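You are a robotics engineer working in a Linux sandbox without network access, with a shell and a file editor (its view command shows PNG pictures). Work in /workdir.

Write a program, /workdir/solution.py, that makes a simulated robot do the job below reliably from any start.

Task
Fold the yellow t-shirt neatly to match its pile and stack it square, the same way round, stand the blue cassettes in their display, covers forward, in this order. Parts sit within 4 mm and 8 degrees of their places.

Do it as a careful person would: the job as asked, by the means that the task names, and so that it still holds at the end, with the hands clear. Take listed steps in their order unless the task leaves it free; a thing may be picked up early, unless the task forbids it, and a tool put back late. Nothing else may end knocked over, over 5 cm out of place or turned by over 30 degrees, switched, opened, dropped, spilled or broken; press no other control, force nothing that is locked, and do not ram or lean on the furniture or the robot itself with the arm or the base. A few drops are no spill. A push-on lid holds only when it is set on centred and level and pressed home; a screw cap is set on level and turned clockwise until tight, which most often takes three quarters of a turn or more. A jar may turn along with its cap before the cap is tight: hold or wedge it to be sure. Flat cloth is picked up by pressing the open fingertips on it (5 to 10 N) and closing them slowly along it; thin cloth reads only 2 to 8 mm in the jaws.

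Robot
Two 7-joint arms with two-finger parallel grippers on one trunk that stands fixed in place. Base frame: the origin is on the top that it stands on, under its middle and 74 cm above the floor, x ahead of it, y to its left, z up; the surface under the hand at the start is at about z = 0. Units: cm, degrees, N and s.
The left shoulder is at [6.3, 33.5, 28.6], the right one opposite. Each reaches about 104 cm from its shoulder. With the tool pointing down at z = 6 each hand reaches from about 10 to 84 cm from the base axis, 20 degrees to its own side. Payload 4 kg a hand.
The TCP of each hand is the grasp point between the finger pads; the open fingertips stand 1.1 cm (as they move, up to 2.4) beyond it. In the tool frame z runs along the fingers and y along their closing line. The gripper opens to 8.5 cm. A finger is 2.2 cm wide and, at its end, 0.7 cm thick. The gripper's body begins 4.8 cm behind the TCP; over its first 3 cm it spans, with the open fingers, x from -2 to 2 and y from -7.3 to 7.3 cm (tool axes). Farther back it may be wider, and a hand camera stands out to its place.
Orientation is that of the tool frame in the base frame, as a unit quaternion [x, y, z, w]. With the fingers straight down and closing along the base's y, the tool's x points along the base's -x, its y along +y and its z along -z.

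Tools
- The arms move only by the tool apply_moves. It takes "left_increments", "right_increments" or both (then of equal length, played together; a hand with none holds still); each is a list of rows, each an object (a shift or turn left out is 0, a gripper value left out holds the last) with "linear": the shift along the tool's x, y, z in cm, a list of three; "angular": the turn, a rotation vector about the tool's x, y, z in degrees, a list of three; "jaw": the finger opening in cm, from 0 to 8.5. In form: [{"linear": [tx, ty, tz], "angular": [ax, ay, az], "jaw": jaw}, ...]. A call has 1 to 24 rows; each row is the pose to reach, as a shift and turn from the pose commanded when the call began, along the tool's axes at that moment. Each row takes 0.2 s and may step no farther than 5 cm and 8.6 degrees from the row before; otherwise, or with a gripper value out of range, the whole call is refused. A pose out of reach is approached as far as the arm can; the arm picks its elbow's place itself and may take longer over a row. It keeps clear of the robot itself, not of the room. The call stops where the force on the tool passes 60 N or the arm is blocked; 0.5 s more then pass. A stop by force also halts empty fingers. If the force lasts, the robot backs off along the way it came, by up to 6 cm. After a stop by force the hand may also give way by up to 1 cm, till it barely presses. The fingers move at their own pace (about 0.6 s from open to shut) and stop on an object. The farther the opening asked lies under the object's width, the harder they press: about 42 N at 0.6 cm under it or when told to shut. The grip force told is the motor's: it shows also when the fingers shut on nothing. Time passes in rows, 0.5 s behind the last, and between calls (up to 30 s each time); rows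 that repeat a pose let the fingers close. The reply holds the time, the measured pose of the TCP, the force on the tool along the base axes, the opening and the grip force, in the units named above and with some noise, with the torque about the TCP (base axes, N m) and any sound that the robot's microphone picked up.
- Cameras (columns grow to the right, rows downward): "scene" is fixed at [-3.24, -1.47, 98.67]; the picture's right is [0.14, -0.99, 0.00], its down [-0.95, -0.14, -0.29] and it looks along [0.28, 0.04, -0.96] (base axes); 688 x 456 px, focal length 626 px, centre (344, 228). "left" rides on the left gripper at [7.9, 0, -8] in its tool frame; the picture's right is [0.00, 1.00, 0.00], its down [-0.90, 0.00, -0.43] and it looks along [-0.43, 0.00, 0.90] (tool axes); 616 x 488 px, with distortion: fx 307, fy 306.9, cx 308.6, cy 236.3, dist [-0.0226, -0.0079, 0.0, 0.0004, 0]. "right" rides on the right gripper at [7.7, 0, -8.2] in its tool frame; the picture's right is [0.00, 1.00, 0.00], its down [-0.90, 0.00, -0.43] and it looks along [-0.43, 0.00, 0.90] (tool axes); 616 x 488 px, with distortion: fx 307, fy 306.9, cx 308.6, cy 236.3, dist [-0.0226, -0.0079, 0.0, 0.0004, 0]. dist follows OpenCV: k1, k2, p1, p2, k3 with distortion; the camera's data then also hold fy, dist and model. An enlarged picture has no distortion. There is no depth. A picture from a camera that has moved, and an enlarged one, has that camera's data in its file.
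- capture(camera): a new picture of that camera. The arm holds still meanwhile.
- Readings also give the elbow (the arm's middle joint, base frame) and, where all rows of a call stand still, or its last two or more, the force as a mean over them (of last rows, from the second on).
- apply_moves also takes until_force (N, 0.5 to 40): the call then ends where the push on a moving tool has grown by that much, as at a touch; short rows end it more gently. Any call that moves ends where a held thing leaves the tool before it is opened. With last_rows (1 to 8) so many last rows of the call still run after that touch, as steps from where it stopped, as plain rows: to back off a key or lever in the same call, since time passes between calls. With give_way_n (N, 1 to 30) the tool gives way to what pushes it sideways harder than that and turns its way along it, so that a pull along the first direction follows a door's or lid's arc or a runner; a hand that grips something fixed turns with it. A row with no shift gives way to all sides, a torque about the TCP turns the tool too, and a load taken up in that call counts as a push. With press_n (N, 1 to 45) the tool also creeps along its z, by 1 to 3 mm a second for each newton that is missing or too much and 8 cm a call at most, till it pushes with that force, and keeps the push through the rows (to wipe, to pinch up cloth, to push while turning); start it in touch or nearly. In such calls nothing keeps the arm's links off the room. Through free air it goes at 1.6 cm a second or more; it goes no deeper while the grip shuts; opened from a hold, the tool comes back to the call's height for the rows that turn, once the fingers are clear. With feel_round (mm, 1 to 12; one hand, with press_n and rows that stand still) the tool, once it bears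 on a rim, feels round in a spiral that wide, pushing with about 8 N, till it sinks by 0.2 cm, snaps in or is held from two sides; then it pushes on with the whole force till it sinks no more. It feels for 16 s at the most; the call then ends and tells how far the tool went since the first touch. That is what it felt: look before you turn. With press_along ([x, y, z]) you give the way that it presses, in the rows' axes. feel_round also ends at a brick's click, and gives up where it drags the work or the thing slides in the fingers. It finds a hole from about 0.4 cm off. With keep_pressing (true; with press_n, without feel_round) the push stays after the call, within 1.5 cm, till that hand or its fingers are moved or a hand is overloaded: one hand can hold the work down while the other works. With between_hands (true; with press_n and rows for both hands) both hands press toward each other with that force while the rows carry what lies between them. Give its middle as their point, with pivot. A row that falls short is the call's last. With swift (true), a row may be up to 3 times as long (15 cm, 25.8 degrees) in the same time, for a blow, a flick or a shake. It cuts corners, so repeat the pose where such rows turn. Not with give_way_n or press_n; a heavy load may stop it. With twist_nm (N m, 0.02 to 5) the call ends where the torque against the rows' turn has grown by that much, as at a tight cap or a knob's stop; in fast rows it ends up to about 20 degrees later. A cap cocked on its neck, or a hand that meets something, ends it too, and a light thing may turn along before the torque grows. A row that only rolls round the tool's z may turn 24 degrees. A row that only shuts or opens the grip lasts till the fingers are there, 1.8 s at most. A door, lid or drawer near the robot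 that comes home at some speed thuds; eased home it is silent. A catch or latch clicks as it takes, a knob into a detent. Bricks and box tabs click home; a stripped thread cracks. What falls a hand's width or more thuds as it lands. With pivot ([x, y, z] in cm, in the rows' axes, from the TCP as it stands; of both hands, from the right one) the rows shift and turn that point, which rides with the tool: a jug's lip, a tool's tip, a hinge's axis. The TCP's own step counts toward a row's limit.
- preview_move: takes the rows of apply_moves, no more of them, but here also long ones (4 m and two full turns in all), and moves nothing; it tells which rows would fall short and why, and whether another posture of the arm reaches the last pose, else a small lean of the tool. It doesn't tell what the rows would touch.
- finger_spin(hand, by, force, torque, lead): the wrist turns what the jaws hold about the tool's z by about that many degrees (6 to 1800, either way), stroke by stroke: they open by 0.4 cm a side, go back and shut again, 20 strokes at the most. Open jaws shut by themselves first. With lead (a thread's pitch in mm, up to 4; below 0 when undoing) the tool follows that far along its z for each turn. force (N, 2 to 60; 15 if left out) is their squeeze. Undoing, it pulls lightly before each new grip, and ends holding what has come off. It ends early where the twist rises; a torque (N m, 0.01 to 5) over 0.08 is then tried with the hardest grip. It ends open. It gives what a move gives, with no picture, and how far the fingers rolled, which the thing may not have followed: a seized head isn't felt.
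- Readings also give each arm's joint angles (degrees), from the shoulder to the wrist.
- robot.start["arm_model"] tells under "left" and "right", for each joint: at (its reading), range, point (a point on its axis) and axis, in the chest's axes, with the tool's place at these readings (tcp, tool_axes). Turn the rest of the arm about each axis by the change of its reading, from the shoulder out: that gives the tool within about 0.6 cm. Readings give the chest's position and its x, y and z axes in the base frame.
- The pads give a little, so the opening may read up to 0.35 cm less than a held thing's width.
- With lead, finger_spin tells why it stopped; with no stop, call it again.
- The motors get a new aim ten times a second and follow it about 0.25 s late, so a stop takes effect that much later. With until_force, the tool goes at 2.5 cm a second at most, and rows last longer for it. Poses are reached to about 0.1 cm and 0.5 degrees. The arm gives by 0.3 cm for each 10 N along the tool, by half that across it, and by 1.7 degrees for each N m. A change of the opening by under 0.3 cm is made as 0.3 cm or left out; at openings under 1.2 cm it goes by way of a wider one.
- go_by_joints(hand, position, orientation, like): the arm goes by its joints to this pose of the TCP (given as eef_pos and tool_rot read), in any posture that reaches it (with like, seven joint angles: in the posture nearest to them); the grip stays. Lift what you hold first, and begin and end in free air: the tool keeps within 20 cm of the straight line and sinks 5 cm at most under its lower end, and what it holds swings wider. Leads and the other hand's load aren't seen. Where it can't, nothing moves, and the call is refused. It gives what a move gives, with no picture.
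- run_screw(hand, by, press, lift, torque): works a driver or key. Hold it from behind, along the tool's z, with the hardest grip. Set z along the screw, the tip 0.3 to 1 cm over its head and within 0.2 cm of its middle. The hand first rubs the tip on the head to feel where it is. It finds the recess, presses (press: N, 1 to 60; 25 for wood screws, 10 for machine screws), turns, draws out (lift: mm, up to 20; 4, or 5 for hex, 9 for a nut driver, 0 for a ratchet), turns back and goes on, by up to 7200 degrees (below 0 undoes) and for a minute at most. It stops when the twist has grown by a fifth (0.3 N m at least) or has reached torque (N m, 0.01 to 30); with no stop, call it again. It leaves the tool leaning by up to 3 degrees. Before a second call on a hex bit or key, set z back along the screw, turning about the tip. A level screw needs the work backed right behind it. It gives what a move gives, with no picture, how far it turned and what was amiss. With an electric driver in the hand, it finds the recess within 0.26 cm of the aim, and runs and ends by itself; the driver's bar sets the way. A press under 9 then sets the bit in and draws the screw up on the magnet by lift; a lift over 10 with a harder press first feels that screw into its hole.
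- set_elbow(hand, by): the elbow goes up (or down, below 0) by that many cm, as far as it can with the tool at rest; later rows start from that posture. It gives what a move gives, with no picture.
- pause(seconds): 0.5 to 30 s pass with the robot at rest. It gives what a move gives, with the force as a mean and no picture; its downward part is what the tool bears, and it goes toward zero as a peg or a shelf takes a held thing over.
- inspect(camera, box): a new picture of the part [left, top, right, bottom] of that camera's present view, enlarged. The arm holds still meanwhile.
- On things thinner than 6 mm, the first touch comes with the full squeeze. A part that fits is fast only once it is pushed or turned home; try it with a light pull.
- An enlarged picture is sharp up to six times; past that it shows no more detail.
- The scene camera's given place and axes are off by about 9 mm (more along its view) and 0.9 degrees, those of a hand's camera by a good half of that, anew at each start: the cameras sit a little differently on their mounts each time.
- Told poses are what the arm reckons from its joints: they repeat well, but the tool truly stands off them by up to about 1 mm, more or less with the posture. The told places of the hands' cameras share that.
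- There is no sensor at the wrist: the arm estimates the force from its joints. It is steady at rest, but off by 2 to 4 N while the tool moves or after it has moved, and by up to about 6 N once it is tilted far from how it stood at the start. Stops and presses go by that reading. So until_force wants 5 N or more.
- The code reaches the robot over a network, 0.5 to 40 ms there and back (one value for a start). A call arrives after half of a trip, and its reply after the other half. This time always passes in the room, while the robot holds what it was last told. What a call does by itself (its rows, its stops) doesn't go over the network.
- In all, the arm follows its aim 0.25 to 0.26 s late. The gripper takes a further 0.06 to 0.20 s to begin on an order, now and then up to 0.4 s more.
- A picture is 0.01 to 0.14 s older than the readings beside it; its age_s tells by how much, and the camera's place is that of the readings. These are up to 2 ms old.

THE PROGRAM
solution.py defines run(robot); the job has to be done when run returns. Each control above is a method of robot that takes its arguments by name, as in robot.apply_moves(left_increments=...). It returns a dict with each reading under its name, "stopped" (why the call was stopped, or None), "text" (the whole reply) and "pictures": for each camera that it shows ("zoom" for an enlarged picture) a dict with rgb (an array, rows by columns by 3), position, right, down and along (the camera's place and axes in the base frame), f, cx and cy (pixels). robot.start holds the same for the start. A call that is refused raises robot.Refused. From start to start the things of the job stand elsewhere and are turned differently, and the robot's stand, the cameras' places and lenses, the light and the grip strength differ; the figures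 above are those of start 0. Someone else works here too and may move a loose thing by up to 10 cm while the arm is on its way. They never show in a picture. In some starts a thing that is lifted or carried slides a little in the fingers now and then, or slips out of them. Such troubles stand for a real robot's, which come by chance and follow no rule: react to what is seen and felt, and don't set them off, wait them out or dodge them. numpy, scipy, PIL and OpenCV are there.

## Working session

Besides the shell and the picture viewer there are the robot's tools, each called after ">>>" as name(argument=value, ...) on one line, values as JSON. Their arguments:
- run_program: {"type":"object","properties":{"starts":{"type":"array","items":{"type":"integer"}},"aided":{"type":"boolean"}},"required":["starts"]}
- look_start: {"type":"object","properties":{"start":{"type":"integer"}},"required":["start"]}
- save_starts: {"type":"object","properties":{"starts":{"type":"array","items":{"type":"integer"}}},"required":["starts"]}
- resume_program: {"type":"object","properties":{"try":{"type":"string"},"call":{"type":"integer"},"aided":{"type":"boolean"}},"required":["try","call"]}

Start 0 reads:
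t: 0.0
left_eef_pos: [45.88, 3.14, 36.08]
left_tool_rot: [0.0, 1.0, 0.0, 0.0]
left_ft_force: [0.0, 0.0, 0.0]
left_moment: [0.0, 0.0, 0.0]
left_grip_width: 8.51
left_finger_force: 0.0
left_joint angles: [28.1, 26.9, -15.7, 62.5, 7.1, 91.4, 138.1]
left_elbow: [22.89, 24.6, 66.21]
right_eef_pos: [37.5, -26.61, 33.09]
right_tool_rot: [0.0, 1.0, 0.0, 0.0]
right_ft_force: [0.0, 0.0, 0.0]
right_moment: [0.0, 0.0, 0.0]
right_grip_width: 8.51
right_finger_force: 0.0
right_joint angles: [120.6, -31.9, 73.9, 101.8, 30.5, 88.3, 129.7]
right_elbow: [17.91, -51.19, 64.59]
chest position: [0.0, -0.01, 28.58]
chest axes: [[1.0, 0.0, 0.0], [0.0, 1.0, 0.0], [0.0, 0.0, 1.0]]
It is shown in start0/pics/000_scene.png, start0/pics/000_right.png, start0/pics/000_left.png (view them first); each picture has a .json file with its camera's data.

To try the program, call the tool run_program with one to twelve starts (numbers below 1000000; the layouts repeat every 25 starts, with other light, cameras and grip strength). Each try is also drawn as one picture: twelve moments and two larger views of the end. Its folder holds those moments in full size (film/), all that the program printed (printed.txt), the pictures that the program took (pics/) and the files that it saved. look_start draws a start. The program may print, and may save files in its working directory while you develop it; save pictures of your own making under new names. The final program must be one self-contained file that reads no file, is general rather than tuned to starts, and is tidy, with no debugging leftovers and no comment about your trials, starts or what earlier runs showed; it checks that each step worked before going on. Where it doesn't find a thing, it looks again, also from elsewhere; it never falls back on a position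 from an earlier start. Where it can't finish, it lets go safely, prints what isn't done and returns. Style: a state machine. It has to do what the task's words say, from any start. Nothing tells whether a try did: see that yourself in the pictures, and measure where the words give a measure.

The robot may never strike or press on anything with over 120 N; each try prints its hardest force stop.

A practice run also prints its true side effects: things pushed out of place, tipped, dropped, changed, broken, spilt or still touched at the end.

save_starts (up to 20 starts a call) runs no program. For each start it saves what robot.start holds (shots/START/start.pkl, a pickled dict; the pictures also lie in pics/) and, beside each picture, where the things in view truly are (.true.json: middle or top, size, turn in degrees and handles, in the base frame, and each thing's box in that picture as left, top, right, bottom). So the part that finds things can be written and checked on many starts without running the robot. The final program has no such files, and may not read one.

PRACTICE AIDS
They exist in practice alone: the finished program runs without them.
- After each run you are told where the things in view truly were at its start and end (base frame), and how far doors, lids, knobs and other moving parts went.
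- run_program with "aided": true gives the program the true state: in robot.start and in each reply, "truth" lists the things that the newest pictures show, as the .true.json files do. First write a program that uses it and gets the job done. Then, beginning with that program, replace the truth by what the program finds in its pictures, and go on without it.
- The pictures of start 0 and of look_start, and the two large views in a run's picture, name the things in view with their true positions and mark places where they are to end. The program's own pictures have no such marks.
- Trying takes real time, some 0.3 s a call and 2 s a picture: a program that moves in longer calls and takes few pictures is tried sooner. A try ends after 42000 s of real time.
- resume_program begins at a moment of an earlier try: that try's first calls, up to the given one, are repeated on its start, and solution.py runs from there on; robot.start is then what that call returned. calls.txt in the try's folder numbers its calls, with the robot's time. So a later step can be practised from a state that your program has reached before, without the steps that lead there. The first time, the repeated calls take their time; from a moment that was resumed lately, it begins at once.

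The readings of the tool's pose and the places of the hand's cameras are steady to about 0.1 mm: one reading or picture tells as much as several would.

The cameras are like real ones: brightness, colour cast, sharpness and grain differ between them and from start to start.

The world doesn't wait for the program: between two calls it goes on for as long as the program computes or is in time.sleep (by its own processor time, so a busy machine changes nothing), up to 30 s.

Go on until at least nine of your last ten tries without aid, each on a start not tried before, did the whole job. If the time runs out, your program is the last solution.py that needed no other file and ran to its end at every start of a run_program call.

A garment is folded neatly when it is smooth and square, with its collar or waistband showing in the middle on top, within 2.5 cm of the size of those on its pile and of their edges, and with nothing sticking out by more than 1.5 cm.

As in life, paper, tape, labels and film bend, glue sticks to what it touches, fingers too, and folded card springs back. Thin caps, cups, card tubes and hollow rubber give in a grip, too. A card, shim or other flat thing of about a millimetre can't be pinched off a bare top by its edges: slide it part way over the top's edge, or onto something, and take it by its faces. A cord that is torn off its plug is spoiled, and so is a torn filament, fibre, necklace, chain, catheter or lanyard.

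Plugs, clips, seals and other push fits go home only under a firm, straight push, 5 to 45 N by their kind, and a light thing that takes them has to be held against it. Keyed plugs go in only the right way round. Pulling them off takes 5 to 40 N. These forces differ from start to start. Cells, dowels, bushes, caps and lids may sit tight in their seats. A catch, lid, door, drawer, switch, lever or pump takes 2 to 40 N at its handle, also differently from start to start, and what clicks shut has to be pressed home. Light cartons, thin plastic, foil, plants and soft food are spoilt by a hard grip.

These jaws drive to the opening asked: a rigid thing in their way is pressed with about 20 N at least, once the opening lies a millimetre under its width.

```bash
cd /workdir && ls -laR . | head -50 && for f in start0/pics/*.json; do echo $f; cat $f; echo; done; nproc; free -g; python3 -c "import numpy, scipy, cv2, PIL; print(numpy.__version__, scipy.__version__, cv2.__version__, PIL.__version__)"
```

```text
.:
total 16
drwxr-xr-x  4 agent agent 4096 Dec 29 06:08 .
drwxr-xr-x 22 root  root  4096 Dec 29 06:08 ..
drwxr-xr-x  2 agent agent 4096 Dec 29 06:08 pics
drwxr-xr-x  3 agent agent 4096 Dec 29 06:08 start0

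./pics:
total 8
drwxr-xr-x 2 agent agent 4096 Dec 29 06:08 .
drwxr-xr-x 4 agent agent 4096 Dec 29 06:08 ..

./start0:
total 12
drwxr-xr-x 3 agent agent 4096 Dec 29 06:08 .
drwxr-xr-x 4 agent agent 4096 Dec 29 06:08 ..
drwxr-xr-x 2 agent agent 4096 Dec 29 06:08 pics

./start0/pics:
total 1392
drwxr-xr-x 2 agent agent   4096 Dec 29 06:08 .
drwxr-xr-x 3 agent agent   4096 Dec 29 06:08 ..
-rw-r--r-- 1 agent agent    269 Jan  1  1970 000_left.json
-rw-r--r-- 1 agent agent 433859 Jan  1  1970 000_left.png
-rw-r--r-- 1 agent agent    266 Jan  1  1970 000_right.json
-rw-r--r-- 1 agent agent 465281 Jan  1  1970 000_right.png
-rw-r--r-- 1 agent agent    192 Jan  1  1970 000_scene.json
-rw-r--r-- 1 agent agent 500194 Jan  1  1970 000_scene.png
start0/pics/000_left.json
{"position": [37.93, 3.13, 44.11], "right": [0.0005, 1.0, -0.0004], "down": [0.9027, -0.0003, 0.4304], "along": [0.4304, -0.0005, -0.9027], "f": 307.0, "cx": 308.6, "cy": 236.3, "fy": 306.9, "dist": [-0.0226, -0.0079, 0.0, 0.0004, 0], "model": "radial", "age_s": 0.115}
start0/pics/000_right.json
{"position": [29.73, -26.49, 41.33], "right": [0.0003, 1.0, -0.0005], "down": [0.903, -0.0, 0.4297], "along": [0.4297, -0.0005, -0.903], "f": 307.0, "cx": 308.6, "cy": 236.3, "fy": 306.9, "dist": [-0.0226, -0.0079, 0.0, 0.0004, 0], "model": "radial", "age_s": 0.135}
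start0/pics/000_scene.json
{"position": [-3.24, -1.47, 98.67], "right": [0.143, -0.9897, 0.0], "down": [-0.948, -0.137, -0.2873], "along": [0.2843, 0.0411, -0.9578], "f": 626.4, "cx": 344.0, "cy": 228.0, "age_s": 0.118}
2
               total        used        free      shared  buff/cache   available
Mem:               3           0           3           0           0           3
Swap:              0           0           0
2.3.5 1.16.1 4.12.0 12.3.0
```

View /workdir/start0/pics/000_scene.png

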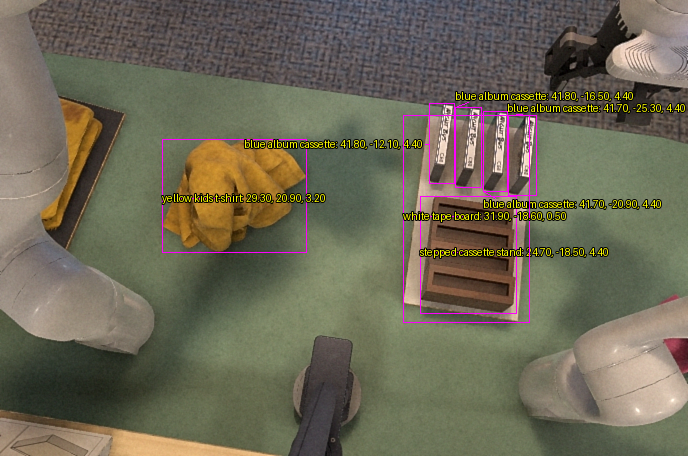

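View /workdir/start0/pics/000_right.png

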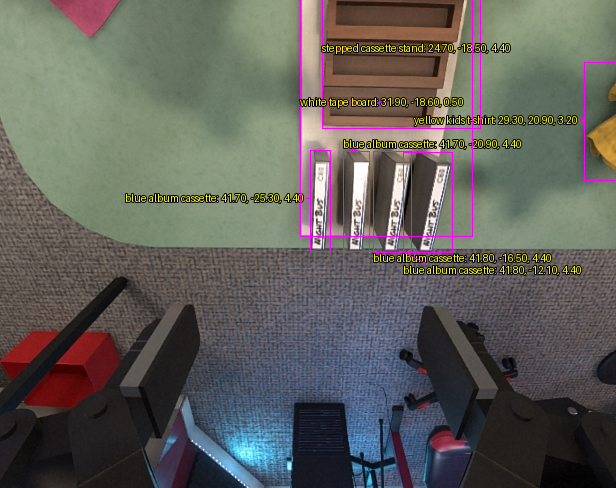

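View /workdir/start0/pics/000_left.png

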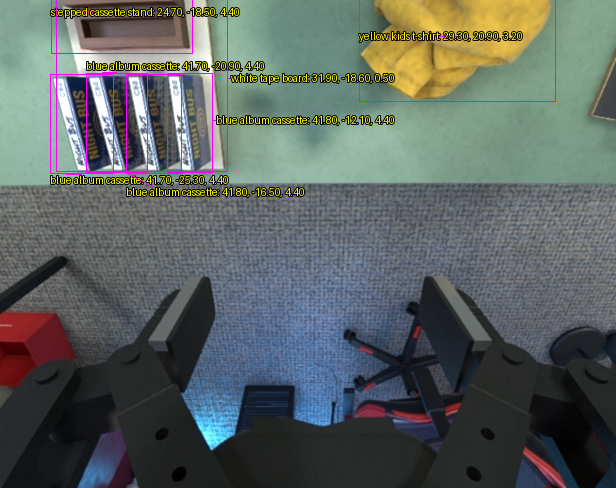

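>>> save_starts(starts=[0,1,2,3,4,5,6,7,8,9,10,11,12,13,14,15,16,17,18,19])

```text
shots/0: start.pkl, pics/000_scene.true.json, pics/000_right.true.json, pics/000_left.true.json
shots/1: start.pkl, pics/000_scene.true.json, pics/000_right.true.json, pics/000_left.true.json
shots/2: start.pkl, pics/000_scene.true.json, pics/000_right.true.json, pics/000_left.true.json
shots/3: start.pkl, pics/000_scene.true.json, pics/000_right.true.json, pics/000_left.true.json
shots/4: start.pkl, pics/000_scene.true.json, pics/000_right.true.json, pics/000_left.true.json
shots/5: start.pkl, pics/000_scene.true.json, pics/000_right.true.json, pics/000_left.true.json
shots/6: start.pkl, pics/000_scene.true.json, pics/000_right.true.json, pics/000_left.true.json
shots/7: start.pkl, pics/000_scene.true.json, pics/000_right.true.json, pics/000_left.true.json
shots/8: start.pkl, pics/000_scene.true.json, pics/000_right.true.json, pics/000_left.true.json
shots/9: start.pkl, pics/000_scene.true.json, pics/000_right.true.json, pics/000_left.true.json
shots/10: start.pkl, pics/000_scene.true.json, pics/000_right.true.json, pics/000_left.true.json
shots/11: start.pkl, pics/000_scene.true.json, pics/000_right.true.json, pics/000_left.true.json
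shots/12: start.pkl, pics/000_scene.true.json, pics/000_right.true.json, pics/000_left.true.json
shots/13: start.pkl, pics/000_scene.true.json, pics/000_right.true.json, pics/000_left.true.json
shots/14: start.pkl, pics/000_scene.true.json, pics/000_right.true.json, pics/000_left.true.json
shots/15: start.pkl, pics/000_scene.true.json, pics/000_right.true.json, pics/000_left.true.json
shots/16: start.pkl, pics/000_scene.true.json, pics/000_right.true.json, pics/000_left.true.json
shots/17: start.pkl, pics/000_scene.true.json, pics/000_right.true.json, pics/000_left.true.json
shots/18: start.pkl, pics/000_scene.true.json, pics/000_right.true.json, pics/000_left.true.json
shots/19: start.pkl, pics/000_scene.true.json, pics/000_right.true.json, pics/000_left.true.json
```

>>> look_start(start=1)

```text
t: 0.0
left_eef_pos: [54.29, 2.59, 28.6]
left_tool_rot: [0.0, 1.0, 0.0, 0.0]
left_ft_force: [0.0, 0.0, 0.0]
left_moment: [0.0, 0.0, 0.0]
left_grip_width: 8.51
left_finger_force: 0.1
left_joint angles: [22.1, 39.5, -22.5, 56.0, 14.1, 86.7, 139.4]
left_elbow: [30.9, 23.5, 61.2]
right_eef_pos: [37.98, -38.83, 31.46]
right_tool_rot: [0.001, 1.0, 0.0, -0.001]
right_ft_force: [0.0, 0.0, 0.0]
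right_moment: [0.0, 0.0, 0.0]
right_grip_width: 8.51
right_finger_force: 0.0
right_joint angles: [107.0, -44.2, 67.6, 103.6, 40.2, 95.3, 137.4]
right_elbow: [15.32, -60.41, 59.22]
chest position: [-0.01, 0.01, 28.59]
chest axes: [[1.0, -0.0002, 0.0], [0.0002, 1.0, 0.0], [0.0, 0.0, 1.0]]
pictures: runs/002_start1/pics/000_scene.png, runs/002_start1/pics/000_right.png, runs/002_start1/pics/000_left.png
```

```bash
cd /workdir && ls shots/0 shots/0/pics; for f in shots/0/pics/*.true.json; do echo $f; cat $f; echo; done; python3 -c "
import pickle
s=pickle.load(open('shots/0/start.pkl','rb'))
for k,v in s.items():
    if k=='pictures':
        for c,p in v.items(): print(c,{a:(b.shape if a=='rgb' else b) for a,b in p.items()})
    else: print(k,':',v)
"
```

```text
shots/0:
pics
start.pkl

shots/0/pics:
000_left.json
000_left.png
000_left.true.json
000_right.json
000_right.png
000_right.true.json
000_scene.json
000_scene.png
000_scene.true.json
shots/0/pics/000_left.true.json
{"time_s": 0.0, "things": [{"name": "yellow kids t-shirt", "centre": [29.3, 20.9, 3.2], "corners": [[39.1, 16.5, 0.2], [22.2, 30.9, 0.4], [19.2, 26.0, 0.4], [34.1, 9.2, 0.8]], "top_z": 11.1, "own_corners": [[21.4, 20.5, 0.1], [28.6, 21.4, 0.1], [34.2, 11.1, 0.1], [23.8, 28.6, 0.1]], "lies_open": 0.2, "neck": [37.7, 18.7, 0.5], "box": [359, -32, 555, 101]}, {"name": "stepped cassette stand", "centre": [24.7, -18.5, 4.4], "size": [12.8, 16.8, 7.0], "yaw": 90.0, "tilt": 0, "foot_top_z": [0.9, 7.9], "box": [51, -31, 192, 53]}, {"name": "blue album cassette", "centre": [41.7, -25.3, 4.4], "size": [10.9, 1.7, 7.0], "yaw": 179.0, "tilt": 0, "foot_top_z": [0.9, 7.9], "box": [50, 74, 113, 173]}, {"name": "blue album cassette", "centre": [41.7, -20.9, 4.4], "size": [10.9, 1.7, 7.0], "yaw": -179.0, "tilt": 0, "foot_top_z":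 [0.9, 7.9], "box": [86, 73, 147, 172]}, {"name": "blue album cassette", "centre": [41.8, -16.5, 4.4], "size": [10.9, 1.7, 7.0], "yaw": 180.0, "tilt": 0, "foot_top_z": [0.9, 7.9], "box": [126, 74, 181, 173]}, {"name": "blue album cassette", "centre": [41.8, -12.1, 4.4], "size": [10.9, 1.7, 7.0], "yaw": 179.0, "tilt": 0, "foot_top_z": [0.9, 7.9], "box": [167, 73, 212, 172]}, {"name": "white tape board", "centre": [31.9, -18.6, 0.5], "size": [18.0, 33.0, 0.9], "yaw": 90.0, "tilt": 0, "foot_top_z": [0.0, 0.9], "box": [56, -32, 227, 171]}]}
shots/0/pics/000_right.true.json
{"time_s": 0.0, "things": [{"name": "yellow kids t-shirt", "centre": [29.3, 20.9, 3.2], "corners": [[39.1, 16.5, 0.2], [22.2, 30.9, 0.4], [19.2, 26.0, 0.4], [34.1, 9.2, 0.8]], "top_z": 11.1, "own_corners": [[21.4, 20.5, 0.1], [28.6, 21.4, 0.1], [34.2, 11.1, 0.1], [23.8, 28.6, 0.1]], "lies_open": 0.2, "neck": [37.7, 18.7, 0.5], "box": [584, 62, 641, 180]}, {"name": "stepped cassette stand", "centre": [24.7, -18.5, 4.4], "size": [12.8, 16.8, 7.0], "yaw": 90.0, "tilt": 0, "foot_top_z": [0.9, 7.9], "box": [322, -32, 480, 128]}, {"name": "blue album cassette", "centre": [41.7, -25.3, 4.4], "size": [10.9, 1.7, 7.0], "yaw": 179.0, "tilt": 0, "foot_top_z": [0.9, 7.9], "box": [310, 150, 330, 251]}, {"name": "blue album cassette", "centre": [41.7, -20.9, 4.4], "size": [10.9, 1.7, 7.0], "yaw": -179.0, "tilt": 0, "foot_top_z": [0.9, 7.9], "box": [343, 151, 369, 251]}, {"name": "blue album cassette", "centre": [41.8, -16.5, 4.4], "size": [10.9, 1.7, 7.0], "yaw": 180.0, "tilt": 0, "foot_top_z": [0.9, 7.9], "box": [373, 151, 411, 252]}, {"name": "blue album cassette", "centre": [41.8, -12.1, 4.4], "size": [10.9, 1.7, 7.0], "yaw": 179.0, "tilt": 0, "foot_top_z": [0.9, 7.9], "box": [403, 152, 452, 252]}, {"name": "white tape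 board", "centre": [31.9, -18.6, 0.5], "size": [18.0, 33.0, 0.9], "yaw": 90.0, "tilt": 0, "foot_top_z": [0.0, 0.9], "box": [300, -32, 472, 236]}]}
shots/0/pics/000_scene.true.json
{"time_s": 0.0, "things": [{"name": "yellow kids t-shirt", "centre": [29.3, 20.9, 3.2], "corners": [[39.1, 16.5, 0.2], [22.2, 30.9, 0.4], [19.2, 26.0, 0.4], [34.1, 9.2, 0.8]], "top_z": 11.1, "own_corners": [[21.4, 20.5, 0.1], [28.6, 21.4, 0.1], [34.2, 11.1, 0.1], [23.8, 28.6, 0.1]], "lies_open": 0.2, "neck": [37.7, 18.7, 0.5], "box": [162, 139, 306, 252]}, {"name": "stepped cassette stand", "centre": [24.7, -18.5, 4.4], "size": [12.8, 16.8, 7.0], "yaw": 90.0, "tilt": 0, "foot_top_z": [0.9, 7.9], "box": [420, 196, 516, 313]}, {"name": "blue album cassette", "centre": [41.7, -25.3, 4.4], "size": [10.9, 1.7, 7.0], "yaw": 179.0, "tilt": 0, "foot_top_z": [0.9, 7.9], "box": [508, 115, 536, 195]}, {"name": "blue album cassette", "centre": [41.7, -20.9, 4.4], "size": [10.9, 1.7, 7.0], "yaw": -179.0, "tilt": 0, "foot_top_z": [0.9, 7.9], "box": [483, 111, 507, 191]}, {"name": "blue album cassette", "centre": [41.8, -16.5, 4.4], "size": [10.9, 1.7, 7.0], "yaw": 180.0, "tilt": 0, "foot_top_z": [0.9, 7.9], "box": [455, 107, 481, 187]}, {"name": "blue album cassette", "centre": [41.8, -12.1, 4.4], "size": [10.9, 1.7, 7.0], "yaw": 179.0, "tilt": 0, "foot_top_z": [0.9, 7.9], "box": [429, 103, 454, 183]}, {"name": "white tape board", "centre": [31.9, -18.6, 0.5], "size": [18.0, 33.0, 0.9], "yaw": 90.0, "tilt": 0, "foot_top_z": [0.0, 0.9], "box": [403, 115, 529, 322]}]}
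stopped : None
text : t: 0.0
left_eef_pos: [45.88, 3.14, 36.08]
left_tool_rot: [0.0, 1.0, 0.0, 0.0]
left_ft_force: [0.0, 0.0, 0.0]
left_moment: [0.0, 0.0, 0.0]
left_grip_width: 8.51
left_finger_force: 0.0
left_joint angles: [28.1, 26.9, -15.7, 62.5, 7.1, 91.4, 138.1]
left_elbow: [22.89, 24.6, 66.21]
right_eef_pos: [37.5, -26.61, 33.09]
right_tool_rot: [0.0, 1.0, 0.0, 0.0]
right_ft_force: [0.0, 0.0, 0.0]
right_moment: [0.0, 0.0, 0.0]
right_grip_width: 8.51
right_finger_force: 0.0
right_joint angles: [120.6, -31.9, 73.9, 101.8, 30.5, 88.3, 129.7]
right_elbow: [17.91, -51.19, 64.59]
chest position: [0.0, -0.01, 28.58]
chest axes: [[1.0, 0.0, 0.0], [0.0, 1.0, 0.0], [0.0, 0.0, 1.0]]
t : 0.0
left_eef_pos : [45.88, 3.14, 36.08]
left_tool_rot : [0.0, 1.0, 0.0, 0.0]
left_ft_force : [0.0, 0.0, 0.0]
left_moment : [0.0, 0.0, 0.0]
left_grip_width : 8.51
left_finger_force : 0.0
left_joint angles : [28.1, 26.9, -15.7, 62.5, 7.1, 91.4, 138.1]
left_elbow : [22.89, 24.6, 66.21]
right_eef_pos : [37.5, -26.61, 33.09]
right_tool_rot : [0.0, 1.0, 0.0, 0.0]
right_ft_force : [0.0, 0.0, 0.0]
right_moment : [0.0, 0.0, 0.0]
right_grip_width : 8.51
right_finger_force : 0.0
right_joint angles : [120.6, -31.9, 73.9, 101.8, 30.5, 88.3, 129.7]
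right_elbow : [17.91, -51.19, 64.59]
chest position : [0.0, -0.01, 28.58]
chest axes : [[1.0, 0.0, 0.0], [0.0, 1.0, 0.0], [0.0, 0.0, 1.0]]
scene {'position': array([-3.24, -1.47, 98.67]), 'right': array([ 0.143 , -0.9897,  0.    ]), 'down': array([-0.948 , -0.137 , -0.2873]), 'along': array([ 0.2843,  0.0411, -0.9578]), 'f': 626.4, 'cx': 344.0, 'cy': 228.0, 'age_s': 0.118, 'rgb': (456, 688, 3)}
right {'position': array([ 29.73, -26.49,  41.33]), 'right': array([ 3.e-04,  1.e+00, -5.e-04]), 'down': array([ 0.903 , -0.    ,  0.4297]), 'along': array([ 4.297e-01, -5.000e-04, -9.030e-01]), 'f': 307.0, 'cx': 308.6, 'cy': 236.3, 'fy': 306.9, 'dist': array([-0.0226, -0.0079,  0.    ,  0.0004,  0.    ]), 'model': 'radial', 'age_s': 0.135, 'rgb': (488, 616, 3)}
left {'position': array([37.93,  3.13, 44.11]), 'right': array([ 5.e-04,  1.e+00, -4.e-04]), 'down': array([ 9.027e-01, -3.000e-04,  4.304e-01]), 'along': array([ 4.304e-01, -5.000e-04, -9.027e-01]), 'f': 307.0, 'cx': 308.6, 'cy': 236.3, 'fy': 306.9, 'dist': array([-0.0226, -0.0079,  0.    ,  0.0004,  0.    ]), 'model': 'radial', 'age_s': 0.115, 'rgb': (488, 616, 3)}
arm_model : {'left': {'at': [28.06, 26.93, -15.68, 62.5, 7.06, 91.43, 138.07], 'range': [[-175.0, 175.0], [-126.0, 126.0], [-175.0, 175.0], [2.0, 145.0], [-175.0, 175.0], [-117.0, 117.0], [-175.0, 175.0]], 'point': [[6.0, 33.0, -12.83], [6.25, 33.47, 0.0], [14.96, 29.56, 18.76], [22.94, 24.61, 37.6], [38.02, 10.21, 38.19], [45.89, 3.12, 38.46], [45.88, 3.11, 21.71]], 'axis': [[0.0, 0.0, -1.0], [0.4704, 0.8825, 0.0], [0.3996, -0.213, 0.8916], [0.6655, 0.7363, -0.1224], [0.7437, -0.668, 0.0249], [0.6682, 0.7439, 0.0004], [0.0003, 0.0003, -1.0]], 'slides': [False, False, False, False, False, False, False], 'tcp': [45.88, 3.12, 7.51], 'tool_axes': [[-1.0, 0.0, -0.0003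], [0.0, 1.0, 0.0003], [0.0003, 0.0003, -1.0]]}, 'right': {'at': [120.56, -31.88, 73.89, 101.75, 30.49, 88.31, 129.66], 'range': [[-175.0, 175.0], [-126.0, 126.0], [-175.0, 175.0], [2.0, 145.0], [-175.0, 175.0], [-117.0, 117.0], [-175.0, 175.0]], 'point': [[6.0, -33.0, -12.83], [6.46, -32.73, 0.0], [12.66, -41.97, 17.87], [17.89, -51.18, 36.06], [30.77, -34.78, 35.77], [37.52, -26.62, 35.45], [37.5, -26.6, 18.71]], 'axis': [[0.0, 0.0, 1.0], [-0.8611, -0.5085, 0.0], [-0.2685, 0.4547, -0.8492], [-0.6538, 0.5614, 0.5074], [-0.6379, -0.7696, 0.0295], [-0.7699, 0.6382, 0.0002], [0.0001, -0.0001, 1.0]], 'slides': [False, False, False, False, False, False, False], 'tcp': [37.5, -26.6, 4.5], 'tool_axes': [[-1.0, -0.0001, 0.0001], [-0.0001, 1.0, 0.0001], [-0.0001, 0.0001, -1.0]]}}
```

>>> save_starts(starts=[20,21,22,23,24,25,26,27,28,29])

```text
shots/20: start.pkl, pics/000_scene.true.json, pics/000_right.true.json, pics/000_left.true.json
shots/21: start.pkl, pics/000_scene.true.json, pics/000_right.true.json, pics/000_left.true.json
shots/22: start.pkl, pics/000_scene.true.json, pics/000_right.true.json, pics/000_left.true.json
shots/23: start.pkl, pics/000_scene.true.json, pics/000_right.true.json, pics/000_left.true.json
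shots/24: start.pkl, pics/000_scene.true.json, pics/000_right.true.json, pics/000_left.true.json
shots/25: start.pkl, pics/000_scene.true.json, pics/000_right.true.json, pics/000_left.true.json
shots/26: start.pkl, pics/000_scene.true.json, pics/000_right.true.json, pics/000_left.true.json
shots/27: start.pkl, pics/000_scene.true.json, pics/000_right.true.json, pics/000_left.true.json
shots/28: start.pkl, pics/000_scene.true.json, pics/000_right.true.json, pics/000_left.true.json
shots/29: start.pkl, pics/000_scene.true.json, pics/000_right.true.json, pics/000_left.true.json
```

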